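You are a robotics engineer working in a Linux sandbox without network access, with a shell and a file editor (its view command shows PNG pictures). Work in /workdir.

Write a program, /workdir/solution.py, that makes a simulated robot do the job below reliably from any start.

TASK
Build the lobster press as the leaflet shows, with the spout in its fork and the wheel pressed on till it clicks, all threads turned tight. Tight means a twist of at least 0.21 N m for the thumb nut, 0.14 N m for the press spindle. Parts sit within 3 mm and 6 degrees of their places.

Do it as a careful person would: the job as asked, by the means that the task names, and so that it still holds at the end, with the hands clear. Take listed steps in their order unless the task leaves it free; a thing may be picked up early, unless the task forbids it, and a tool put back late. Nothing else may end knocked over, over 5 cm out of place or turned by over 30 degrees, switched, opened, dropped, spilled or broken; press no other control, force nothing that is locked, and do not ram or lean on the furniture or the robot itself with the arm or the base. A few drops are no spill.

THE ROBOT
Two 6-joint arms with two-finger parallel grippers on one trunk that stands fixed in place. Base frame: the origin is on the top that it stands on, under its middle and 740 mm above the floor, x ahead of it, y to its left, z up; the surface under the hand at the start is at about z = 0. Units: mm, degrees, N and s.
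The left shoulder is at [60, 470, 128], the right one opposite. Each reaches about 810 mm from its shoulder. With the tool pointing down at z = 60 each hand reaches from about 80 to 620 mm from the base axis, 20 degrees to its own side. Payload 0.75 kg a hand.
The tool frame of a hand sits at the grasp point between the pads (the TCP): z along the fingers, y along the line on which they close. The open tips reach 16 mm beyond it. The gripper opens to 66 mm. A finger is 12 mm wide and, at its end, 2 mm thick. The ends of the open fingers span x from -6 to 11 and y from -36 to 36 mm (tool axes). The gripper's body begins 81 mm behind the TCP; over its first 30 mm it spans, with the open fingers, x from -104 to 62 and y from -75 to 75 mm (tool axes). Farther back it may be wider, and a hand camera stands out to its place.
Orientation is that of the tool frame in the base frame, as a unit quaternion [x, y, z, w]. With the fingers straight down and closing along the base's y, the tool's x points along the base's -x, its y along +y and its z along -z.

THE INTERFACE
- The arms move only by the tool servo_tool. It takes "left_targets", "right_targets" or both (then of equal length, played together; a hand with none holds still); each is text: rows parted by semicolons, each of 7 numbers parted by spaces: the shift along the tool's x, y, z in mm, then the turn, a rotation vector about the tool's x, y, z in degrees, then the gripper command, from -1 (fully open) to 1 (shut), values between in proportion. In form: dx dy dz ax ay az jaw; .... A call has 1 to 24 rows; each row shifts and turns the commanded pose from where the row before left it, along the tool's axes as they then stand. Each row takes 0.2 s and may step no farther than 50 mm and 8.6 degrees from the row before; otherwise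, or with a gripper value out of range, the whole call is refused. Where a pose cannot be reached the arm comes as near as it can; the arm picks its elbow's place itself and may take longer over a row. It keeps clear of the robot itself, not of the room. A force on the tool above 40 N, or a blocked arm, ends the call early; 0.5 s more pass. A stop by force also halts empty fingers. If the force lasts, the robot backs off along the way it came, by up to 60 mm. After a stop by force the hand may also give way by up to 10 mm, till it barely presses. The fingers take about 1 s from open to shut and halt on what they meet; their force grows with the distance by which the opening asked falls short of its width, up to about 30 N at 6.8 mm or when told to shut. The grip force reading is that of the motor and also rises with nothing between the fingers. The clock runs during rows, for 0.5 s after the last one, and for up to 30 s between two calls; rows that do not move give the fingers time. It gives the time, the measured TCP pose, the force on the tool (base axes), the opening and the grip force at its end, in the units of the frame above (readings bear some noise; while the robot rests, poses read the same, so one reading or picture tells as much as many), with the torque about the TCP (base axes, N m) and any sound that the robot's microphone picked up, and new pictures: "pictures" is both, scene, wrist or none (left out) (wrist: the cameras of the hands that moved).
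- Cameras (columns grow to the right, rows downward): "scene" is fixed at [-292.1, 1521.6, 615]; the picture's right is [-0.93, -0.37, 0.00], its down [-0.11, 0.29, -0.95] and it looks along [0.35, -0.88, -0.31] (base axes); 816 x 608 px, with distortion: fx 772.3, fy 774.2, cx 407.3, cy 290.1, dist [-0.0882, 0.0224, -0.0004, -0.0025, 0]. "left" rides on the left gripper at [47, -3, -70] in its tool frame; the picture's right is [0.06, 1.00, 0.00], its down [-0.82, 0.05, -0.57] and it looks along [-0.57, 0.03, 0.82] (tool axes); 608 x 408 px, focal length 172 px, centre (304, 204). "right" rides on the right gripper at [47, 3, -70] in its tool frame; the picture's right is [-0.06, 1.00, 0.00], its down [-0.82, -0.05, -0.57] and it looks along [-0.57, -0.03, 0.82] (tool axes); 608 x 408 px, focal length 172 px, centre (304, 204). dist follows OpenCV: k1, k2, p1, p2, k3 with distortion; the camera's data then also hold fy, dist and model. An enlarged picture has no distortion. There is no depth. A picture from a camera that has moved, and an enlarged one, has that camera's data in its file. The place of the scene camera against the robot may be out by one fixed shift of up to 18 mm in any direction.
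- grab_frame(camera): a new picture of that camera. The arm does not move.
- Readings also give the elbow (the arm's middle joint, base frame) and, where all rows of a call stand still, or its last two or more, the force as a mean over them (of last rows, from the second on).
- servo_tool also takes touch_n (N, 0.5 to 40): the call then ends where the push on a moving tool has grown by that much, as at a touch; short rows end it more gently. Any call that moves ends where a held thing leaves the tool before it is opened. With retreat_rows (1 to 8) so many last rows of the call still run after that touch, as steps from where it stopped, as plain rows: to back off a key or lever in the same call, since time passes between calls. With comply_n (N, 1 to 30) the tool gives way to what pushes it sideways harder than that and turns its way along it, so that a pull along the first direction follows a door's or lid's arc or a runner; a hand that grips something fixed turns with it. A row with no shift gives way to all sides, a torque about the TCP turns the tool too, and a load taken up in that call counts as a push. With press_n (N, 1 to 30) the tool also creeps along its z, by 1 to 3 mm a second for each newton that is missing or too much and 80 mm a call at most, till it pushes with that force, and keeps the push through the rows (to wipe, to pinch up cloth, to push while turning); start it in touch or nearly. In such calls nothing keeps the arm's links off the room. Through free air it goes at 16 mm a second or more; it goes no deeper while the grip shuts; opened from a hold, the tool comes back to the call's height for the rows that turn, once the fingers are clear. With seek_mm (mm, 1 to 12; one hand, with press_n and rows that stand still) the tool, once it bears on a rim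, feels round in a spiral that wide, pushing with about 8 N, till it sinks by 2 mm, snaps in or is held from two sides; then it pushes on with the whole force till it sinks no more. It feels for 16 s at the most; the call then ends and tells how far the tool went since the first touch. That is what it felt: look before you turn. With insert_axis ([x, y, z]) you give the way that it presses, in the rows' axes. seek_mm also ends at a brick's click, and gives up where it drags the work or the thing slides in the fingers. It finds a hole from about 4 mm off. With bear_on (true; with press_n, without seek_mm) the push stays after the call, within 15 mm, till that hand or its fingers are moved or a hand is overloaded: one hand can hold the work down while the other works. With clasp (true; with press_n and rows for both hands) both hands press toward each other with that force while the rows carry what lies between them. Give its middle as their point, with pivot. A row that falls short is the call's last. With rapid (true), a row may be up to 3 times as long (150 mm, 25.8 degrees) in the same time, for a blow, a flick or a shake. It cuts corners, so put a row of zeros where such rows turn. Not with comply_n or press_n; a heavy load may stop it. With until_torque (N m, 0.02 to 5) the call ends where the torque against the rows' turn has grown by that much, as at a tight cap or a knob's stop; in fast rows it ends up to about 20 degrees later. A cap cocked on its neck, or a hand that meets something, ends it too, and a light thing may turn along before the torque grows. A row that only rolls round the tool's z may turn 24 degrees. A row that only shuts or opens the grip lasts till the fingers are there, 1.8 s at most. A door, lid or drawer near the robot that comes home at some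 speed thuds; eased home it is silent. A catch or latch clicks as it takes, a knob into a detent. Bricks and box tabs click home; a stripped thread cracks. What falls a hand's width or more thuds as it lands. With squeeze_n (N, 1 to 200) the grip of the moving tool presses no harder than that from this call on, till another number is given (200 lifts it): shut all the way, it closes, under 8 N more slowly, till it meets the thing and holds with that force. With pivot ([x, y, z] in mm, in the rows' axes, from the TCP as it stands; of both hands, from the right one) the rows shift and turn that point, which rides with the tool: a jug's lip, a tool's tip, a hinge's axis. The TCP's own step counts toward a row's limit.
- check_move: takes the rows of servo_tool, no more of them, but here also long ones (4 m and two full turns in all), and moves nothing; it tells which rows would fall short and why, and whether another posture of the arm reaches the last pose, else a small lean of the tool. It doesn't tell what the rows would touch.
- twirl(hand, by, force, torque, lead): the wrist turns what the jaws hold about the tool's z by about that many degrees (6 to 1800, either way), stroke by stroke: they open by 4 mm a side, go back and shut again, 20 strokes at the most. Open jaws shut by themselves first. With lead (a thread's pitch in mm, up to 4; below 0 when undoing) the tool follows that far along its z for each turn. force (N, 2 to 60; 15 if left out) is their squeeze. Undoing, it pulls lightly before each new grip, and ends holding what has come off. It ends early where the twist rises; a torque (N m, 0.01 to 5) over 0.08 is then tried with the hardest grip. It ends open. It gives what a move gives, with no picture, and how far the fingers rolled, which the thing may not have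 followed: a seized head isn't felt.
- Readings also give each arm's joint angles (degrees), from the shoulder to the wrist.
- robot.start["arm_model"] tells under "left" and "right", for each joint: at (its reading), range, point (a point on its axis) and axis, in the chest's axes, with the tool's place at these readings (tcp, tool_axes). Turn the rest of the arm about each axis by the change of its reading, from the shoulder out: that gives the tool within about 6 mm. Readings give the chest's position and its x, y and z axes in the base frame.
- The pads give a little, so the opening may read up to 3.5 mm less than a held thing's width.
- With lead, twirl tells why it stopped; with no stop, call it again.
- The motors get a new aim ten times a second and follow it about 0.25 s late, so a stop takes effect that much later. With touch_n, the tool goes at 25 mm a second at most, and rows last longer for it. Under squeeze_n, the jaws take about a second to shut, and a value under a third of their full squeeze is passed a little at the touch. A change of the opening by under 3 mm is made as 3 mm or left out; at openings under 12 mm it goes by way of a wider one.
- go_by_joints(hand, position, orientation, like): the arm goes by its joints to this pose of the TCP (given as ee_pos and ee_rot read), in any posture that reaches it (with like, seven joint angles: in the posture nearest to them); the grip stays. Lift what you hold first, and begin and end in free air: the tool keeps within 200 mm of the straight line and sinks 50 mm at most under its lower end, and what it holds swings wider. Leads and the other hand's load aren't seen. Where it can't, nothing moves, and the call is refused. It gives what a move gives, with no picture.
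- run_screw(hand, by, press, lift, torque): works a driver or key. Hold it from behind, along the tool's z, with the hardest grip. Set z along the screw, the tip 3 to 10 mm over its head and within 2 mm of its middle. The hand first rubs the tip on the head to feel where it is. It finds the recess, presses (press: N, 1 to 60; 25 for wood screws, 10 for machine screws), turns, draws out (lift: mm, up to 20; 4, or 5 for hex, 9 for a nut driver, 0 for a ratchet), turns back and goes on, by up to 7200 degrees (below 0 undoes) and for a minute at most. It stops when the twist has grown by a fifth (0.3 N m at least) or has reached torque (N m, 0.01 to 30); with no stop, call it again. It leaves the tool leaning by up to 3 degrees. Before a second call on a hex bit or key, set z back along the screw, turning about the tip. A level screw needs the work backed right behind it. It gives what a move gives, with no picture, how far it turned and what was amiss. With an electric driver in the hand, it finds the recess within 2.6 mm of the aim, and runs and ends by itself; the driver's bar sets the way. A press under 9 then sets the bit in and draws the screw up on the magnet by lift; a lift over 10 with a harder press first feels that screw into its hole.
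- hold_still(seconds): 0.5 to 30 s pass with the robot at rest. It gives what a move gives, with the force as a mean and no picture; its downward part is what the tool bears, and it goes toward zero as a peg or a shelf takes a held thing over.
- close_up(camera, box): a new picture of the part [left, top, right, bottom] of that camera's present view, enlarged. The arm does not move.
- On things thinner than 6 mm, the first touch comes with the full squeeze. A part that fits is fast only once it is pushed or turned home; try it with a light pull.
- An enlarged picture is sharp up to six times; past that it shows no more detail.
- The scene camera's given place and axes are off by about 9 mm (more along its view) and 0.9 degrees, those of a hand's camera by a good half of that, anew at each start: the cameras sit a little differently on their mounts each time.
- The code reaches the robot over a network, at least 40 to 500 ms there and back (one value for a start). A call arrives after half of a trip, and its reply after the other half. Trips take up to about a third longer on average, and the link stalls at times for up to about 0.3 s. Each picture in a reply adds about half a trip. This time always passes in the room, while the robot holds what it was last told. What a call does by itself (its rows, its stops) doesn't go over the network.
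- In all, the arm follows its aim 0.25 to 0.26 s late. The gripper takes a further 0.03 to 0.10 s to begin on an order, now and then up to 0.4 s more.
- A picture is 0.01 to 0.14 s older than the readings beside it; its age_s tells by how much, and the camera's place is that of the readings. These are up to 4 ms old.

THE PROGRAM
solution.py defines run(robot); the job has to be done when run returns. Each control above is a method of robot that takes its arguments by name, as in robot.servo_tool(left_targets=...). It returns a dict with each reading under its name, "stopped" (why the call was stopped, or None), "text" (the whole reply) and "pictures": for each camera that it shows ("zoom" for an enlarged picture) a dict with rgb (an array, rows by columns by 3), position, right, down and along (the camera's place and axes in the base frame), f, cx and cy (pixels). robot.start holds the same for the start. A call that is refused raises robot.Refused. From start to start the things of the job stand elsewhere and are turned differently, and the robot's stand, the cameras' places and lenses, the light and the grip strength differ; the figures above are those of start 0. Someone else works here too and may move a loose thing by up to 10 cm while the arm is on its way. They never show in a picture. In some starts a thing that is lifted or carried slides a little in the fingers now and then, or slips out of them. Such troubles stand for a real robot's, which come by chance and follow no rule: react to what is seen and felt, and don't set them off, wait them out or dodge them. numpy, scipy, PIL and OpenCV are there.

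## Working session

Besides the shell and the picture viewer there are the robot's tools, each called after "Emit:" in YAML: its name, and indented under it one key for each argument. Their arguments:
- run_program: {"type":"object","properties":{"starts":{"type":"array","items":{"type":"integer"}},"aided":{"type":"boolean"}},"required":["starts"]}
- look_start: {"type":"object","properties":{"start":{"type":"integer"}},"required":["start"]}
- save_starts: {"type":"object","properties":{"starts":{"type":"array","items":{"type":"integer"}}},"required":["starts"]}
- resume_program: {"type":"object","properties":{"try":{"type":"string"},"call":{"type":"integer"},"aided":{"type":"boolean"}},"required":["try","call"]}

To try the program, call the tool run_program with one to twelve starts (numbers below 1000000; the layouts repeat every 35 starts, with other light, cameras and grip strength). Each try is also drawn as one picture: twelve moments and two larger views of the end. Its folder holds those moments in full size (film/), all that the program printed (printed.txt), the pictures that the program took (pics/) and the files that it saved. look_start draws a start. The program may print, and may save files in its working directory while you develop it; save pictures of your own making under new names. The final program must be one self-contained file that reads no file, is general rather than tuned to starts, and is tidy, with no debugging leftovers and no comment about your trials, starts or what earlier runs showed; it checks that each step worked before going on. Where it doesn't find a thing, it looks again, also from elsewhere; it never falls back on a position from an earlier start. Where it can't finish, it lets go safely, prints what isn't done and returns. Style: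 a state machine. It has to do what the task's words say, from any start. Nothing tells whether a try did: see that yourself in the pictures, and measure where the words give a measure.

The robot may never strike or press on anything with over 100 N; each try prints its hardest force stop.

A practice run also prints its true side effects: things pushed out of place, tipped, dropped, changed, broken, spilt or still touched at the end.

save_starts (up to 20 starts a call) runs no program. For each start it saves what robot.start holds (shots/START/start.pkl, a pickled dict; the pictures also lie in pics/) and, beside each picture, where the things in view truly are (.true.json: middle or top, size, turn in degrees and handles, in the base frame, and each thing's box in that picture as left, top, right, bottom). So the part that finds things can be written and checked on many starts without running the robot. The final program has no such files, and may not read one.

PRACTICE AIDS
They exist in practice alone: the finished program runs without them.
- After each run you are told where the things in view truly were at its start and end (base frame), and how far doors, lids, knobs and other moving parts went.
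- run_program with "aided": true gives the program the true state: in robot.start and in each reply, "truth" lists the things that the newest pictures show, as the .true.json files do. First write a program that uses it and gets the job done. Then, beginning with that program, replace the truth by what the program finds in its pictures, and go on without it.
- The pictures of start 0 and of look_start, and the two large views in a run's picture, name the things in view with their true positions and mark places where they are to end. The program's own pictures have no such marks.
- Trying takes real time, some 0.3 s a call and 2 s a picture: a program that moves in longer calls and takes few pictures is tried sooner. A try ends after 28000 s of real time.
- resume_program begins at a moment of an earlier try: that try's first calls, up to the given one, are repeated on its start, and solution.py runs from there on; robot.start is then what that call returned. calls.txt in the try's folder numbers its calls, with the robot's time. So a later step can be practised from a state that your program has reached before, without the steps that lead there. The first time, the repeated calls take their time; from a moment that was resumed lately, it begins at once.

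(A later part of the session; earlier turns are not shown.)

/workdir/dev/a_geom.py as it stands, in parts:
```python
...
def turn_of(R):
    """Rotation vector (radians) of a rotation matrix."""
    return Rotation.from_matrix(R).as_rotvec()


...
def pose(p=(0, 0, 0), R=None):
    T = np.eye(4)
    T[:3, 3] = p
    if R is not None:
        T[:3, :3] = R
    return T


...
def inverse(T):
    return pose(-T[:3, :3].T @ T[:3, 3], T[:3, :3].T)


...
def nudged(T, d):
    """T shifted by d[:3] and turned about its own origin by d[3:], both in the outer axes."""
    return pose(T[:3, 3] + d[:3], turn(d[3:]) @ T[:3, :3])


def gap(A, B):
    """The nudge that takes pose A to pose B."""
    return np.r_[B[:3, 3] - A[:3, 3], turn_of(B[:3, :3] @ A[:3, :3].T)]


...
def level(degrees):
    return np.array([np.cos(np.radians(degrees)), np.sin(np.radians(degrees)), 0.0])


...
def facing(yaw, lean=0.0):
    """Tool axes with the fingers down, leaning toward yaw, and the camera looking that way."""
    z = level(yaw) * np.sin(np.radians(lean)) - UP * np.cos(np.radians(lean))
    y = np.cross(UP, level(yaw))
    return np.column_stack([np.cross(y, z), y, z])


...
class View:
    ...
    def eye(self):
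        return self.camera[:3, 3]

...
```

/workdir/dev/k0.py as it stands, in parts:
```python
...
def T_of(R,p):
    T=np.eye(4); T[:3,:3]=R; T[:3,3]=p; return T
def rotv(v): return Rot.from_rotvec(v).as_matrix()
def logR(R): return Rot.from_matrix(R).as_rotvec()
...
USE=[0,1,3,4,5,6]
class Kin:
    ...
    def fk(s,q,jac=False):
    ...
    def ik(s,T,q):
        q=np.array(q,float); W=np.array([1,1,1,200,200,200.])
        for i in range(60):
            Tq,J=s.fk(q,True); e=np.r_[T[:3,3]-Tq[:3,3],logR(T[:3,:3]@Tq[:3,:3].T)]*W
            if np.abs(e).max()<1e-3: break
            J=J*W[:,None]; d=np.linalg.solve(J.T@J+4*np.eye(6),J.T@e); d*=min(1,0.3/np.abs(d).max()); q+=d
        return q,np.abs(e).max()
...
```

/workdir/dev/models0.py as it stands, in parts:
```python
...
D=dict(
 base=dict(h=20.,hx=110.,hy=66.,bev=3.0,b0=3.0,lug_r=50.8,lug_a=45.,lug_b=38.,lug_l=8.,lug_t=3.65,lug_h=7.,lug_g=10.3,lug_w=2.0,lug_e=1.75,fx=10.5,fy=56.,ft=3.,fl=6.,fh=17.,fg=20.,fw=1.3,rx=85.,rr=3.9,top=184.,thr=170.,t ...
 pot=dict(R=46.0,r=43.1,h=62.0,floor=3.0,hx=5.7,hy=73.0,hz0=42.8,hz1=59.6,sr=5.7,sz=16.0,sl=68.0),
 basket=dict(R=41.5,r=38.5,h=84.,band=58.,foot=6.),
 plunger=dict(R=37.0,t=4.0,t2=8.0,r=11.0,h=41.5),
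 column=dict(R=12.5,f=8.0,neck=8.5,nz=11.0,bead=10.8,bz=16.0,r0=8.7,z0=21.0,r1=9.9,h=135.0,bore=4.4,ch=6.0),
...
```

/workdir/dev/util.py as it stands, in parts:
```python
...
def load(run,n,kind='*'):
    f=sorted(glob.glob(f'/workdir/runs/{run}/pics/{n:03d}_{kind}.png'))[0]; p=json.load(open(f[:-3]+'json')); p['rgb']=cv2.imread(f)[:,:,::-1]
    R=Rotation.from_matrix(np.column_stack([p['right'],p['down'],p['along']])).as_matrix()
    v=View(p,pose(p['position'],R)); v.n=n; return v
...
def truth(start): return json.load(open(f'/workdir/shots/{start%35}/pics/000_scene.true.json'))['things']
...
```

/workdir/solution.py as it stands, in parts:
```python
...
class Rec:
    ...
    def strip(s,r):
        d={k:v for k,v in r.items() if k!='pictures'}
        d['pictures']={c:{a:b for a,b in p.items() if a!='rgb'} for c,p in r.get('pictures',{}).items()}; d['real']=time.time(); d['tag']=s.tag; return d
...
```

View /workdir/v/a.png

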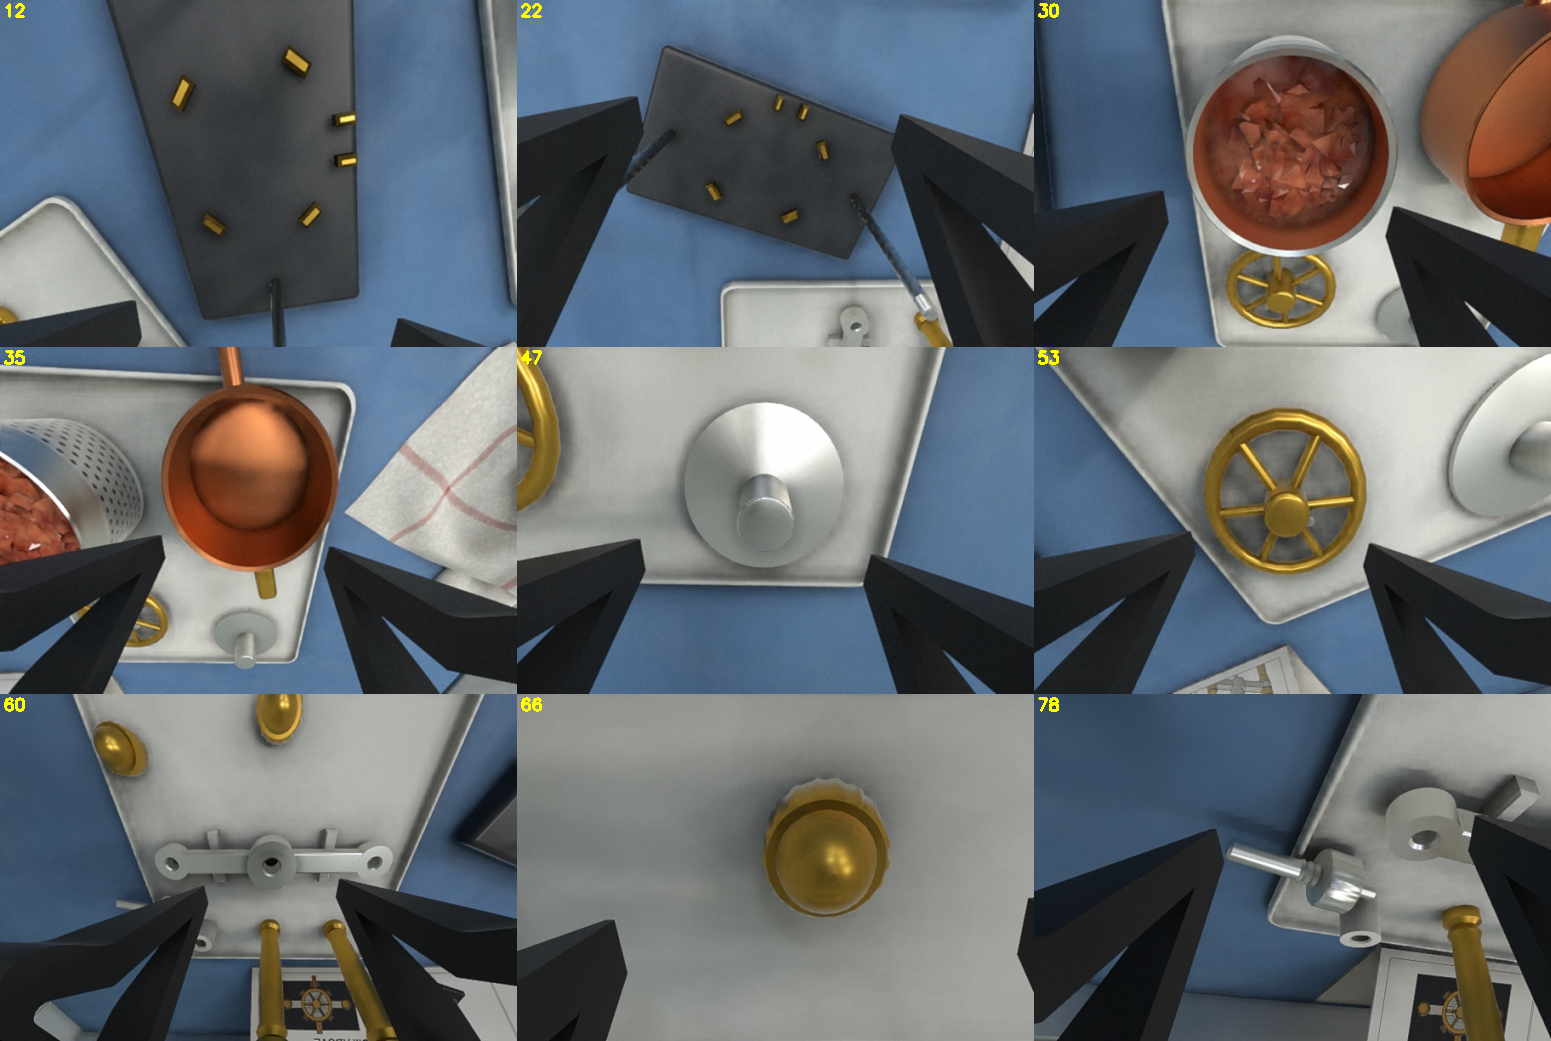

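View /workdir/v/b.png

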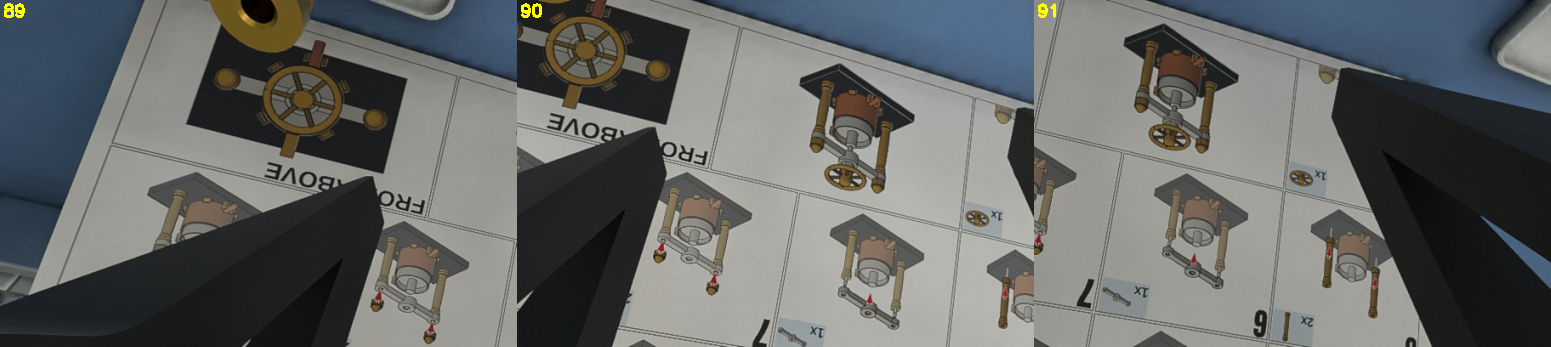

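```bash
cd /workdir && cat > /tmp/t1.py <<'E'
import sys; sys.path.insert(0,'/workdir/dev')
from k0 import *
log=pickle.load(open('runs/007_start0/log.pkl','rb'))
st=log[0][2]
print(st['arm_model']['left']); print(st['arm_model']['right'])
print(log[5][2]['text'])
print(log[5][2].keys())
for n,k,r in log:
    if r['pictures'] and n!='start': print(r['pictures']); break
for s in (0,3,6,9,11,16):
    log=pickle.load(open(f'runs/007_start{s}/log.pkl','rb')); st=log[0][2]
    for h in ('left','right'):
        kin=Kin(st['arm_model'][h],np.array([0,0,128.]))
        cmd=T_of(Rot.from_quat(st[h+'_ee_rot']).as_matrix(),st[h+'_ee_pos']); E=[];Tq=[];F=[]
        for n,k,r in log[1:]:
            if n=='servo_tool' and h+'_targets' in k:
                for row in k[h+'_targets'].split(';'):
                    v=np.array(row.split(),float); cmd=cmd@T_of(rotv(np.radians(v[3:6])),v[:3])
                q=np.radians(r[h+'_joint angles'])[USE]; T=T_of(Rot.from_quat(r[h+'_ee_rot']).as_matrix(),r[h+'_ee_pos'])
                Tf,J=kin.fk(q,True); F.append(np.r_[Tf[:3,3]-T[:3,3],np.degrees(logR(Tf[:3,:3]@T[:3,:3].T))])
                qm,_=kin.ik(T,q); qc,e=kin.ik(cmd,q)
                W=np.r_[np.array(r[h+'_contact_force'])/1000,r[h+'_wrist_torque']]
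                E.append(np.degrees(qc-qm)); Tq.append(J.T@W)
        E=np.array(E);Tq=np.array(Tq);F=np.array(F)
        K=[np.polyfit(E[:,j],Tq[:,j],1) for j in range(6)]
        print(s,h,'fk',F.mean(0),F.std(0)); print('   K',np.array(K)[:,0],'off',np.array(K)[:,1],'res deg',np.array([np.std((Tq[:,j]-K[j][1])/K[j][0]-E[:,j]) for j in range(6)]),'|E|',np.percentile(abs(E),80,axis=0))
        if s==0 and h=='left': print(np.c_[E,Tq])
E
python3 /tmp/t1.py
```

```text
{'at': [49.99, 5.55, 0.0, 76.81, 0.04, 98.62, 49.74], 'range': [[-175.0, 175.0], [-104.0, 70.0], [0.0, 0.0], [2.0, 178.0], [-175.0, 175.0], [-105.0, 126.0], [-175.0, 175.0]], 'point': [[60.0, 470.0, -48.0], [60.0, 470.0, 0.0], [60.0, 470.0, 0.0], [116.8, 402.4, 292.9], [244.2, 250.5, 319.4], [307.9, 174.6, 332.7], [306.7, 176.0, 228.0]], 'axis': [[0.0, 0.0, -1.0], [0.7659, 0.6429, 0.0], [0.0, 0.0, 0.0], [0.7659, 0.6429, 0.0], [-0.6372, 0.7592, -0.1328], [0.766, 0.6428, -0.0007], [0.0116, -0.0127, 0.9999]], 'slides': [False, False, False, False, False, False, False], 'tcp': [305.7, 177.2, 133.0], 'tool_axes': [[-0.9999, 0.0036, 0.0108], [0.0037, 0.9999, 0.0127], [-0.0108, 0.0127, -0.9999]]}
{'at': [52.6, 21.25, 0.0, 55.23, 0.04, 104.43, 52.24], 'range': [[-175.0, 175.0], [-104.0, 70.0], [0.0, 0.0], [2.0, 178.0], [-175.0, 175.0], [-105.0, 126.0], [-175.0, 175.0]], 'point': [[60.0, -470.0, -48.0], [60.0, -470.0, 0.0], [60.0, -470.0, 0.0], [159.7, -339.5, 258.1], [277.8, -185.0, 304.8], [336.9, -107.8, 328.2], [335.8, -109.1, 223.4]], 'axis': [[0.0, 0.0, 1.0], [-0.7945, 0.6073, 0.0], [0.0, 0.0, 0.0], [-0.7945, 0.6073, 0.0], [0.5905, 0.7724, 0.2337], [-0.7945, 0.6072, 0.0006], [-0.0102, -0.0123, -0.9999]], 'slides': [False, False, False, False, False, False, False], 'tcp': [334.9, -110.2, 128.5], 'tool_axes': [[-0.9999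, -0.0056, 0.0095], [-0.0058, 0.9999, -0.0122], [-0.0094, -0.0123, -0.9999]]}
time: 6.5
left_ee_pos: [301.2, 197.8, 247.8]
left_ee_rot: [0.341, 0.94, 0.002, -0.005]
left_contact_force: [3.7, -3.0, 2.0]
left_mean force: [2.94, -3.55, 2.21]
left_wrist_torque: [0.06, 0.03, 0.02]
left_gripper_width: 66.0
left_grip_force: 0.1
left_joint angles: [48.4, 1.4, 0.0, 84.6, 0.1, 94.7, 8.4]
left_elbow: [104.0, 419.9, 427.0]
right_ee_pos: [300.5, -330.9, 258.6]
right_ee_rot: [-0.171, 0.985, 0.003, -0.002]
right_contact_force: [2.3, 2.2, 1.8]
right_mean force: [2.5, 1.8, 1.64]
right_wrist_torque: [-0.12, 0.07, -0.02]
right_gripper_width: 66.0
right_grip_force: 0.1
right_joint angles: [29.7, -15.0, 0.0, 100.2, 0.4, 95.0, 10.0]
right_elbow: [42.2, -479.9, 432.9]
left joints allow a turn about the tool's z of: [180.0, -160.0]
chest position: [-0.1, -0.2, 127.9]
chest axes: [[1.0, 0.0, 0.0], [0.0, 1.0, 0.0], [0.0, 0.0, 1.0]]
dict_keys(['stopped', 'text', 'time', 'left_ee_pos', 'left_ee_rot', 'left_contact_force', 'left_mean force', 'left_wrist_torque', 'left_gripper_width', 'left_grip_force', 'left_joint angles', 'left_elbow', 'right_ee_pos', 'right_ee_rot', 'right_contact_force', 'right_mean force', 'right_wrist_torque', 'right_gripper_width', 'right_grip_force', 'right_joint angles', 'right_elbow', "left joints allow a turn about the tool's z of", 'chest position', 'chest axes', 'pictures', 'real', 'tag'])
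{'left': {'position': array([263.7, 225.9, 318.1]), 'right': array([0.6, 0.8, 0. ]), 'down': array([ 0.66, -0.49,  0.57]), 'along': array([ 0.46, -0.34, -0.82]), 'f': 171.9, 'cx': 304.0, 'cy': 204.0, 'age_s': 0.032}}
0 left fk [ 0.01  0.02 -0.03 -0.   -0.    0.01] [0.18 0.2  0.26 0.05 0.05 0.07]
   K [ 0.    0.25 -1.91 -0.09  0.83 -0.03] off [ 0.01  0.15 -0.05 -0.03 -0.02 -0.01] res deg [53.33  0.99  0.35  1.33  0.76  0.8 ] |E| [0.22 0.86 0.64 0.24 0.52 0.47]
[[-0.03  0.22 -0.91 -0.03  0.37 -0.03 -0.18  0.4   1.08 -0.04  0.53  0.01]
 [-0.03 -0.92  0.73 -0.13 -0.53 -0.16 -0.18  0.19 -1.11 -0.11 -0.85 -0.02]
 [-0.05 -0.86  0.62 -0.07 -0.37 -0.18 -0.3  -0.1  -1.37 -0.17 -0.87  0.02]
 [ 0.12 -0.64  0.37 -0.18 -0.22  0.06 -0.05 -0.15 -1.19 -0.03 -0.73 -0.01]
 [ 0.12 -0.64  0.37 -0.18 -0.22  0.06 -0.02  0.05 -0.8  -0.03 -0.56  0.03]
 [ 0.13 -0.52  0.25 -0.1  -0.04  0.47  0.28 -0.3  -0.9   0.17 -0.56 -0.02]
 [ 0.06 -0.45  0.16 -0.    0.03  0.27  0.23  0.14 -0.61  0.14 -0.57 -0.03]
 [-0.04  0.52 -0.57 -0.1   0.1  -0.51 -0.16  0.77  1.65 -0.04  0.93 -0.01]
 [-0.08  0.47 -0.5   0.06  0.13 -0.53  0.13  0.35  1.01  0.1   0.65 -0.04]
 [ 0.14 -1.23  0.71  0.23 -0.74 -0.32 -0.23 -0.13 -1.35 -0.11 -1.06  0.  ]
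 [ 0.14 -1.2   0.7   0.23 -0.76 -0.33  0.16 -0.04 -1.04  0.03 -0.89 -0.  ]
 [ 0.28 -0.88  0.66 -0.3  -0.72  0.25  0.1   0.58 -0.83 -0.02 -0.68 -0.04]
 [ 0.28 -0.86  0.51 -0.34 -0.6   0.37 -0.14 -0.03 -1.44 -0.07 -0.86 -0.  ]
 [ 0.06  0.26 -0.41  0.13  0.09 -0.27 -0.07  0.11  1.34 -0.19  0.88  0.02]
 [ 0.04  0.15 -0.28  0.14 -0.05 -0.2  -0.3   0.06  1.01 -0.26  0.65  0.01]
 [-0.03 -0.9   0.36 -0.12 -0.26  0.07 -0.21 -0.27 -1.16 -0.16 -0.71  0.  ]
 [-0.14 -0.91  0.36  0.05 -0.29 -0.04 -0.15 -0.3  -0.88 -0.09 -0.48  0.02]
 [-0.24 -0.51  0.26  0.01  0.09 -0.68  0.12 -0.19 -1.52  0.09 -1.04  0.04]
 [-0.21 -0.43  0.17  0.01  0.1  -0.42  0.04  0.41 -0.74  0.   -0.85  0.04]
 [-0.2  -0.69  0.27 -0.18 -0.06  0.11  0.13 -0.31 -1.55  0.08 -0.78 -0.01]
 [-0.18 -0.69  0.24 -0.18 -0.03  0.03  0.51 -0.21 -1.24  0.24 -0.62 -0.04]
 [ 0.02 -0.2   0.31 -0.33 -0.14  0.13  0.12 -0.16 -1.03  0.1  -0.55 -0.02]
 [ 0.01 -0.11  0.14 -0.33 -0.05  0.12  0.15 -0.2  -1.24  0.19 -0.68  0.01]
 [-0.39 -0.08  0.26 -0.04 -0.57 -0.98 -0.19  0.1  -0.92 -0.08 -0.54  0.  ]
 [-0.36 -0.03  0.21 -0.04 -0.46 -0.83  0.06  0.07 -0.51  0.06 -0.26  0.05]
 [-0.16  0.7  -0.71 -0.12  0.33  0.12 -0.05  0.34  1.22 -0.13  0.51 -0.03]
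 [-0.13  0.61 -0.55 -0.16  0.14  0.15  0.06  0.21  0.88 -0.11  0.36 -0.06]
 [-0.12  0.56 -0.48 -0.16  0.13  0.16 -0.09  0.21  1.04 -0.15  0.49 -0.03]
 [-0.09  0.54 -0.44 -0.19  0.12 -0.26  0.1  -0.01  0.8  -0.02  0.47 -0.04]
 [-0.06  0.24 -0.29 -0.41 -0.25 -0.07 -0.11  0.17  0.65 -0.19  0.34 -0.02]
 [ 0.53 -0.33 -0.64 -0.55  0.09  0.49  0.04  0.47  0.55 -0.05 -0.    0.  ]
 [ 0.62 -0.5   0.68 -0.63 -0.56 -0.09 -0.03 -0.14 -0.99  0.01 -0.47 -0.02]
 [ 0.07  0.29 -0.06 -0.22 -0.52  0.37  0.43  0.44  1.56  0.27  1.07 -0.01]
 [ 0.03  0.08  0.03  0.08 -0.36 -0.6   0.04  0.06  0.97  0.06  0.82  0.01]
 [ 0.02 -0.1   0.33 -0.04 -0.46 -0.07  0.1   0.6   1.53 -0.01  0.97  0.02]]
0 right fk [-0.17  0.04 -0.04 -0.    0.02 -0.  ] [0.21 0.2  0.28 0.07 0.05 0.06]
   K [ 0.13  0.01 -1.41  0.05 -0.37 -0.02] off [ 0.02  0.14 -0.15 -0.03  0.07  0.  ] res deg [ 2.25 28.59  0.62  1.85  2.06  1.01] |E| [0.25 0.67 0.56 0.32 0.39 0.52]
3 left fk [0.06 0.06 0.02 0.02 0.   0.01] [0.19 0.18 0.25 0.05 0.05 0.05]
   K [ 0.06  0.21 -1.43 -0.07  0.79 -0.  ] off [-0.01  0.16 -0.42 -0.04 -0.23  0.  ] res deg [3.5  0.8  0.57 1.38 0.73 4.42] |E| [0.29 0.66 0.39 0.47 0.31 0.52]
3 right fk [-0.04  0.    0.16 -0.01  0.01 -0.02] [0.24 0.21 0.37 0.06 0.05 0.05]
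   K [ 0.24  0.21 -0.87 -0.03 -0.13 -0.02] off [ 0.07  0.21 -0.01  0.01  0.11  0.01] res deg [1.05 1.46 1.1  3.59 5.88 1.2 ] |E| [0.18 0.79 0.82 0.37 0.58 0.32]
6 left fk [ 0.03 -0.01  0.11 -0.02 -0.02 -0.01] [0.24 0.25 0.29 0.05 0.06 0.06]
   K [-0.01  0.15 -1.37 -0.02  0.77 -0.01] off [ 0.07  0.15 -0.15  0.01 -0.08  0.  ] res deg [21.44  1.62  0.56  4.01  0.72  2.37] |E| [0.24 0.89 0.59 0.35 0.51 0.46]
6 right fk [ 0.04  0.07  0.05 -0.01 -0.   -0.01] [0.22 0.23 0.28 0.06 0.05 0.05]
   K [ 0.16  0.22 -1.84  0.04 -0.16 -0.03] off [-0.02 -0.03 -0.37 -0.03  0.07  0.01] res deg [1.39 1.53 0.32 2.67 4.31 0.74] |E| [0.27 0.68 0.73 0.32 0.32 0.53]
9 left fk [ 0.01  0.01 -0.02  0.    0.   -0.  ] [0.21 0.17 0.26 0.05 0.05 0.06]
   K [-0.02  0.29 -1.78 -0.05  0.68  0.  ] off [ 0.05  0.1  -0.35  0.   -0.16 -0.  ] res deg [ 9.21  0.85  0.35  2.16  0.78 22.29] |E| [0.21 0.69 0.62 0.42 0.46 0.41]
9 right fk [ 0.03  0.01  0.07  0.01  0.01 -0.01] [0.16 0.21 0.29 0.06 0.06 0.04]
   K [ 0.    0.07 -1.18 -0.02  0.04  0.  ] off [-0.06  0.11  0.12 -0.04  0.01 -0.01] res deg [124.54   5.11   0.78   4.65  17.89   7.19] |E| [0.2  0.76 0.72 0.39 0.47 0.58]
11 left fk [-0.07  0.04  0.04 -0.   -0.01  0.  ] [0.19 0.22 0.24 0.05 0.06 0.05]
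   K [-0.08  0.22 -1.52  0.    0.83  0.  ] off [ 0.02  0.13 -0.19 -0.01 -0.12  0.  ] res deg [ 2.15  0.82  0.43 21.61  0.61 22.42] |E| [0.28 0.77 0.35 0.5  0.41 0.58]
11 right fk [-0.08  0.06 -0.    0.02  0.01  0.02] [0.21 0.19 0.3  0.06 0.07 0.05]
   K [-0.48  0.29 -1.1  -0.08 -0.03 -0.03] off [ 0.06  0.18  0.17 -0.02  0.06  0.  ] res deg [ 0.43  0.95  0.75  1.3  29.12  0.81] |E| [0.19 0.9  0.87 0.25 0.9  0.31]
16 left fk [-0.06 -0.08  0.09 -0.01  0.01 -0.03] [0.19 0.22 0.27 0.05 0.06 0.05]
   K [-0.16  0.13 -1.74 -0.07  1.12  0.  ] off [ 0.07  0.12 -0.39  0.   -0.19 -0.  ] res deg [1.01 2.06 0.33 1.25 0.47 4.4 ] |E| [0.15 0.78 0.68 0.42 0.49 0.38]
16 right fk [-0.13 -0.01 -0.01  0.   -0.01  0.  ] [0.26 0.16 0.27 0.06 0.07 0.07]
   K [-0.24  0.39 -2.62  0.03 -0.78 -0.04] off [ 0.12  0.14 -0.03  0.03 -0.03  0.01] res deg [0.72 0.7  0.24 2.65 0.97 0.59] |E| [0.23 0.73 0.51 0.36 0.47 0.4 ]
```

```bash
cd /workdir && cat > /tmp/t2.py <<'E'
from util import *
SL=np.array([60,470.]);SR=np.array([60,-470.])
for s in range(35):
    th=truth(s); b=[t for t in th if t['name']=='press base'][0]; c=np.array(b['centre'][:2]); u=level(b['yaw'])[:2]
    rods=sorted([c+85*u,c-85*u],key=lambda p:-p[1]); n=np.linalg.norm
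    f=lambda nm:' '.join('(%d,%d,y%d,t%d)'%(t['centre'][0],t['centre'][1],t['yaw'],t['tilt']) for t in th if t['name']==nm)
    print(s,c,int(b['yaw']),'ctr L%d R%d'%(n(c-SL),n(c-SR)),'|',' | '.join('L%d R%d'%(n(p-SL),n(p-SR)) for p in rods),' yoke',f('yoke'),'sp',f('press spindle'))
print(open('shots/0/pics/000_left.json').read()); print(open('runs/007_start0/pics/000_left.json').read()); print(open(sorted(glob.glob('runs/007_start0/pics/*left.json'))[2]).read())
print(pickle.load(open('runs/007_start0/log.pkl','rb'))[0][2]['pictures']['left']['down'].tolist())
E
PYTHONPATH=dev python3 /tmp/t2.py
```

```text
Traceback (most recent call last):
  File "/tmp/t2.py", line 1, in <module>
    from util import *
  File "/workdir/dev/util.py", line 3, in <module>
    from a_geom import *
  File "/workdir/dev/a_geom.py", line 2, in <module>
    import cv2
ModuleNotFoundError: No module named 'cv2'
```

```bash
cd /workdir && echo $PYTHONPATH; PYTHONPATH=$PYTHONPATH:dev python3 /tmp/t2.py
```

```text
0 [272.  55.] 161 ctr L466 R566 | L409 R568 | L530 R576  yoke (368,-200,y-90,t0) sp (418,-318,y-100,t90)
1 [254.  79.] -26 ctr L436 R582 | L372 R597 | L506 R578  yoke (363,-181,y-93,t0) sp (282,-322,y-90,t94)
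2 [355.  94.] -166 ctr L477 R636 | L518 R695 | L449 R583  yoke (371,-263,y112,t1) sp (453,-275,y-90,t0)
3 [346.  79.] -99 ctr L484 R619 | L428 R700 | L547 R539  yoke (361,-208,y-92,t0) sp (292,-111,y-18,t90)
4 [249.  70.] -110 ctr L442 R572 | L387 R657 | L505 R487  yoke (361,-204,y-92,t0) sp (314,-108,y-90,t90)
5 [308. 120.] -1 ctr L428 R640 | L384 R613 | L484 R676  yoke (354,-78,y68,t5) sp (491,-242,y-63,t90)
6 [285.  77.] -93 ctr L452 R591 | L384 R672 | L526 R512  yoke (279,-90,y11,t0) sp (479,-332,y-118,t95)
7 [273.  43.] -179 ctr L477 R555 | L519 R594 | L447 R527  yoke (373,-328,y108,t8) sp (281,-302,y17,t90)
8 [248.  65.] -96 ctr L446 R567 | L376 R650 | L521 R484  yoke (368,-206,y-90,t0) sp (332,-339,y-58,t95)
9 [356.  52.] 171 ctr L512 R600 | L456 R575 | L574 R634  yoke (373,-196,y-87,t0) sp (477,-255,y-172,t90)
10 [266.  97.] -12 ctr L426 R603 | L375 R597 | L486 R620  yoke (321,-194,y3,t3) sp (645,-249,y0,t90)
11 [333.  65.] -137 ctr L488 R600 | L482 R681 | L508 R521  yoke (367,-202,y-89,t0) sp (461,-248,y174,t90)
12 [264.  85.] -157 ctr L435 R591 | L451 R652 | L436 R536  yoke (394,-317,y143,t10) sp (491,-42,y-27,t90)
13 [357.  52.] -26 ctr L512 R600 | L440 R601 | L588 R611  yoke (369,-285,y-83,t1) sp (307,-116,y-37,t90)
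14 [288.  79.] -88 ctr L452 R594 | L379 R672 | L529 R518  yoke (402,-221,y89,t0) sp (501,-341,y-43,t90)
15 [301.  87.] 19 ctr L452 R606 | L479 R667 | L440 R553  yoke (356,-227,y76,t0) sp (275,-133,y54,t90)
16 [367.  55.] -162 ctr L516 R608 | L549 R674 | L495 R547  yoke (378,-198,y-91,t0) sp (261,-235,y-85,t90)
17 [361.  64.] -154 ctr L505 R612 | L527 R684 | L496 R545  yoke (368,-200,y-90,t0) sp (299,-128,y-99,t90)
18 [340.  80.] -17 ctr L480 R617 | L415 R608 | L550 R637  yoke (368,-200,y-90,t0) sp (467,-347,y-109,t90)
19 [370.  83.] 169 ctr L495 R633 | L434 R612 | L563 R665  yoke (368,-200,y-90,t0) sp (396,-65,y74,t95)
20 [336.  70.] 28 ctr L485 R606 | L502 R677 | L483 R538  yoke (364,-204,y-91,t0) sp (258,-121,y45,t90)
21 [368.  37.] -170 ctr L531 R593 | L573 R652 | L500 R540  yoke (372,-193,y-89,t0) sp (309,-99,y-19,t90)
22 [361.  54.] 24 ctr L513 R604 | L537 R674 | L502 R537  yoke (382,-326,y-93,t1) sp (486,-291,y145,t90)
23 [272.  77.] 36 ctr L446 R586 | L443 R659 | L465 R517  yoke (295,-109,y-2,t3) sp (287,-294,y36,t90)
24 [240.  67.] -160 ctr L441 R566 | L455 R622 | L443 R517  yoke (382,-196,y101,t0) sp (450,-52,y81,t95)
25 [340.  69.] -179 ctr L489 R607 | L541 R652 | L447 R571  yoke (368,-200,y-90,t0) sp (505,-305,y35,t95)
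26 [342.  60.] 168 ctr L497 R600 | L439 R582 | L562 R629  yoke (385,-319,y53,t8) sp (209,-157,y179,t94)
27 [295.  56.] -93 ctr L476 R576 | L407 R656 | L549 R497  yoke (379,-178,y97,t0) sp (291,-104,y-163,t90)
28 [346.  58.] -10 ctr L501 R600 | L445 R579 | L564 R632  yoke (370,-183,y-89,t0) sp (409,-365,y103,t90)
29 [240.  74.] -41 ctr L434 R573 | L359 R610 | L513 R545  yoke (368,-200,y-90,t0) sp (438,-246,y15,t90)
30 [270.  48.] -161 ctr L471 R558 | L489 R618 | L467 R507  yoke (391,-330,y-105,t5) sp (488,-83,y84,t90)
31 [320.  32.] 2 ctr L509 R565 | L555 R611 | L474 R528  yoke (331,-194,y-91,t20) sp (387,-337,y-67,t93)
32 [324.  66.] 155 ctr L482 R597 | L412 R601 | L556 R605  yoke (354,-254,y102,t1) sp (478,-296,y84,t90)
33 [247.  68.] 18 ctr L443 R569 | L461 R624 | L441 R522  yoke (409,-76,y-177,t0) sp (528,-319,y-3,t90)
34 [235.  63.] 28 ctr L443 R560 | L444 R625 | L457 R503  yoke (368,-200,y-90,t0) sp (504,-314,y-39,t95)
{"position": [259.2, 174.3, 331.0], "right": [-0.0551, 0.9984, 0.0136], "down": [0.823, 0.0376, 0.5667], "along": [0.5653, 0.0424, -0.8238], "f": 171.9, "cx": 304.0, "cy": 204.0, "age_s": 0.041}
{"position": [259.2, 174.3, 331.0], "right": [-0.0551, 0.9984, 0.0136], "down": [0.823, 0.0376, 0.5667], "along": [0.5653, 0.0424, -0.8238], "f": 171.9, "cx": 304.0, "cy": 204.0, "age_s": 0.041}
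{"position": [315.5, 244.6, 317.6], "right": [0.9588, -0.284, -0.0083], "down": [-0.2281, -0.7869, 0.5734], "along": [-0.1693, -0.5479, -0.8192], "f": 171.9, "cx": 304.0, "cy": 204.0, "age_s": 0.037}
[0.823, 0.0376, 0.5667]
```

```bash
cd /workdir && cat > dev/b_kin.py <<'E'
from a_geom import *


# ------------------------------------------------------------------ kinematics

def spun(axis, a):
    """Rotation matrices about one of the three axes, for an array of angles in radians."""
    i, j = (axis + 1) % 3, (axis + 2) % 3
    R = np.zeros(np.shape(a) + (3, 3))
    R[..., axis, axis] = 1
    R[..., i, i] = R[..., j, j] = np.cos(a)
    R[..., j, i], R[..., i, j] = np.sin(a), -np.sin(a)
    return R


class Linkage:
    """Waist, shoulder, elbow, forearm roll, wrist pitch and roll of one arm; angles in radians."""

    JOINTS = [0, 1, 3, 4, 5, 6]

    def __init__(self, model, chest):
        points = np.array(model["point"])[self.JOINTS] + chest
        self.shoulder = points[1]
        mirror = np.sign(model["axis"][0][2])
        self.signs = np.array([mirror, 1, 1, mirror, 1, mirror])
        self.limits = np.sort(np.radians(model["range"])[self.JOINTS] * self.signs[:, None])
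        self.upper, self.fore = np.linalg.norm(points[2] - points[1]), np.linalg.norm(points[4] - points[2])
        self.hand = np.linalg.norm(model["tcp"] + chest - points[4])
        self.first = self.angles(model["at"])
        rise = points[2] - points[1]
        self.bend = np.arctan2(rise @ level(np.degrees(self.first[0])), rise[2]) - self.first[1]

    def angles(self, reading):
        return np.radians(reading)[self.JOINTS] * self.signs

    def chain(self, q):
        """The elbow's place, the wrist's place and the tool's pose."""
        q = np.moveaxis(np.asarray(q, float), -1, 0)
        waist = spun(2, q[0])
        elbow = self.shoulder + self.upper * (waist @ spun(1, q[1] + self.bend))[..., 2]
        forearm = waist @ spun(1, q[1] + q[2])
        wrist = elbow + self.fore * forearm[..., 2]
        T = np.zeros(q.shape[1:] + (4, 4))
        T[..., :3, :3] = forearm @ spun(2, q[3]) @ spun(1, q[4]) @ spun(2, q[5])
        T[..., :3, 3], T[..., 3, 3] = wrist + self.hand * T[..., :3, 2], 1
        return elbow, wrist, T

    def forward(self, q):
        return self.chain(q)[2]

    def jacobian(self, q):
        T = self.forward(q)
        return np.column_stack([gap(T, other) for other in self.forward(q + 1e-5 * np.eye(6))]) / 1e-5

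    def solve(self, T):
        """The joint angles, elbow up, that come nearest to these tool poses."""
        w = T[..., :3, 3] - self.hand * T[..., :3, 2] - self.shoulder
        waist, far = np.arctan2(w[..., 1], w[..., 0]), np.linalg.norm(w, axis=-1)
        fold = np.arccos(np.clip((far ** 2 - self.upper ** 2 - self.fore ** 2) / (2 * self.upper * self.fore), -1, 1))
        upper = np.arccos(w[..., 2] / far) - np.arctan2(self.fore * np.sin(fold), self.upper + self.fore * np.cos(fold))
        R = np.swapaxes(spun(2, waist) @ spun(1, upper + fold), -1, -2) @ T[..., :3, :3]
        return np.stack([waist, upper - self.bend, fold + self.bend, np.arctan2(R[..., 1, 2], R[..., 0, 2]),
                         np.arccos(np.clip(R[..., 2, 2], -1, 1)), np.arctan2(R[..., 2, 1], -R[..., 2, 0])], -1)

    def strain(self, q):
        """A cost for postures near a joint's end, a straight elbow or a straight wrist; infinite beyond them."""
        room = np.degrees(np.minimum(q - self.limits[:, 0], self.limits[:, 1] - q))
        room[..., 2] = np.minimum(room[..., 2], 2.0 * (np.degrees(q[..., 2] - self.bend) - 8))
        room[..., 3] = np.minimum(room[..., 3], 125 - np.degrees(np.abs(q[..., 3])))
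        room[..., 4] = np.minimum(room[..., 4], np.degrees(q[..., 4]) - 8)
        cost = (np.maximum(1 - room / [30, 20, 50, 50, 25, 25], 0) ** 2).sum(-1)
        return np.where(room.min(-1) < 4, np.inf, cost)
E
cat > dev/rec.py <<'E'
import pickle, time
np.set_printoptions(precision=2, suppress=True, linewidth=200)
class Rec:
    def __init__(s,robot):
        s.tag=''; s.r=robot; s.start=robot.start; s.Refused=robot.Refused; s.n=0; s.f=open('log.pkl','wb'); s.put('start',{},robot.start)
    def put(s,n,k,r):
        d={k:v for k,v in r.items() if k!='pictures'}
        d['pictures']={c:{a:b for a,b in p.items() if a!='rgb'} for c,p in r.get('pictures',{}).items()}; d['real']=time.time(); d['tag']=s.tag
        pickle.dump((n,k,d),s.f); s.f.flush()
    def __getattr__(s,n):
        def f(**k):
            r=getattr(s.r,n)(**k); s.n+=1; s.put(n,k,r); return r
        return f
E
cat > dev/mk.py <<'E'
import sys,re
# usage: mk.py part part ... -> solution.py
out=[]
for p in sys.argv[1:]:
    t=open(f'/workdir/dev/{p}.py').read()
    t=re.sub(r'(?m)^from [a-z]_\w+ import \*\n','',t)
    out.append(t.strip('\n'))
open('/workdir/solution.py','w').write('\n\n\n'.join(out)+'\n')
E
cat >> dev/util.py <<'E'
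def readlog(run):
    out=[]
    with open(glob.glob(f'/workdir/runs/{run}*/log.pkl')[0] if not os.path.exists(f'/workdir/runs/{run}/log.pkl') else f'/workdir/runs/{run}/log.pkl','rb') as f:
        while True:
            try: out.append(pickle.load(f))
            except EOFError: return out
E
cat > dev/e3.py <<'E'
class A:
    def __init__(s,robot,n):
        s.robot=robot; s.n=n; m=robot.start['arm_model'][n]; s.k=Linkage(m,np.array([0,0,128.])); s.q=s.k.first; s.cmd=s.k.forward(s.q); s.jaw=-1
    def rows(s,Q):
        out=[]
        for q in Q:
            T=s.k.forward(q); D=inverse(s.cmd)@T; s.cmd=T
            out.append(' '.join(f'{v:.4f}' for v in [*D[:3,3],*np.degrees(turn_of(D[:3,:3])),s.jaw]))
        return ';'.join(out)
    def take(s,r):
        s.r=r; s.T=pose(r[s.n+'_ee_pos'],Rotation.from_quat(r[s.n+'_ee_rot']).as_matrix()); s.q=s.k.solve(s.T)
    def play(s,Q,**k):
        r=s.robot.servo_tool(**{s.n+'_targets':s.rows(Q)},**k); s.take(r); return r
    def qc(s): return s.k.solve(s.cmd)
    def to(s,T,n,**k):
        a,b=s.qc(),s.k.solve(T); return s.play([a+(b-a)*(i+1)/n for i in range(n)],**k)
def run(robot):
    robot=Rec(robot); L=A(robot,'left'); R=A(robot,'right'); rng=np.random.default_rng(1)
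    def both(QL,QR):
        r=robot.servo_tool(left_targets=L.rows(QL),right_targets=R.rows(QR)); L.take(r); R.take(r)
    robot.tag='go'; P={L:pose([400,130,240],facing(-45,10)),R:pose([480,-150,280],facing(30,60))}
    L.to(P[L],12); R.to(P[R],20)
    robot.tag='creep'
    for i in range(2): both([L.qc()],[R.qc()])
    for t in (1,3,6): r=robot.hold_still(seconds=t); L.take(r); R.take(r)
    for mode in ('plain','relax','degauss'):
        robot.tag=mode
        for i in range(14):
            Q=[]
            for a in (L,R):
                sc=[1,3,10,25][i%4]; T=nudged(P[a],np.r_[rng.normal(size=3)*sc*.6,rng.normal(size=3)*sc*.002]); q=a.k.solve(T)
                w=np.radians([.1,.55,.5,.1,.2,.2]); s=np.sign(q-a.q); h=(q+a.q)/2
                if mode=='plain': Q.append([h+s*w,q+s*w])
                if mode=='relax': Q.append([h+s*w,q+s*w,q+s*w,q+s*w,q])
                if mode=='degauss': Q.append([h+s*w,q+2*s*w,q+2*s*w,q-1.5*s*w,q-1.5*s*w,q+s*w,q+s*w,q])
            both(*Q)
            if i%4==3: both([L.qc()],[R.qc()])
    robot.tag='touch'; R.jaw=1; R.to(pose([300,-330,260],facing(30,0)),20); R.to(pose([250,-420,200],facing(30,0)),6); R.to(pose([250,-420,50],facing(30,0)),6)
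    def show(t,r): print(t,r['time'],r['stopped'],'pos',R.T[:3,3],'cmd',R.cmd[:3,3],'F',r['right_contact_force'],r.get('right_mean force'))
    def raw(rows,**k):
        r=robot.servo_tool(right_targets=';'.join(f'0 0 {z} 0 0 0 1' for z in rows),**k); R.take(r); show(str(rows)+str(k),r); return r
    raw([0,0]); r=raw([5]*10,touch_n=6); print(r['text'][:600]); raw([0,0]); raw([0,0])
    for i in range(4): raw([3,0,0])
    for i in range(8): raw([-3,0,0])
    raw([5]*6,touch_n=15); raw([0,0]); raw([-20,0,0]); raw([-20,0,0])
E
python3 dev/mk.py a_geom b_kin rec e3 && cat > /tmp/t3.py <<'E'
import sys; sys.path.insert(0,'/workdir/dev')
from util import *; from b_kin import *
log=pickle.load(open('runs/007_start3/log.pkl','rb')); st=log[0][2]
for h in ('left','right'):
    m=st['arm_model'][h]; k=Linkage(m,np.array([0,0,128.])); print(k.upper,k.fore,k.hand,np.degrees(k.bend),k.shoulder,k.forward(k.first)[:3,3],m['tcp'], abs(k.forward(k.first)[:3,:3].T-m['tool_axes']).max())
    E=[]
    for n,a,r in log[1:]:
        if n=='servo_tool':
            T=pose(r[h+'_ee_pos'],Rotation.from_quat(r[h+'_ee_rot']).as_matrix()); E.append(np.degrees(k.solve(T)-k.angles(r[h+'_joint angles'])))
    print(np.mean(E,0),np.std(E,0))
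E
python3 /tmp/t3.py
```

```text
305.8356748320902 300.0215658915205 199.72002904065482 11.227230288685844 [ 60. 470. 128.] [326.68 132.3  221.09] [326.7, 132.3, 93.1] 0.0007606522236500894
[-0.02 -0.01  0.01  0.01 -0.03 -0.06] [0.03 0.05 0.07 0.05 0.06 0.06]
305.9176686626649 299.9863496894484 199.724234884002 11.218090357314612 [  60. -470.  128.] [ 321.99 -142.31  221.22] [322.1, -142.3, 93.2] 0.0008596462567234189
[ 0.02 -0.01  0.03 -0.01 -0.1   0.02] [0.04 0.05 0.05 0.08 0.06 0.07]
```

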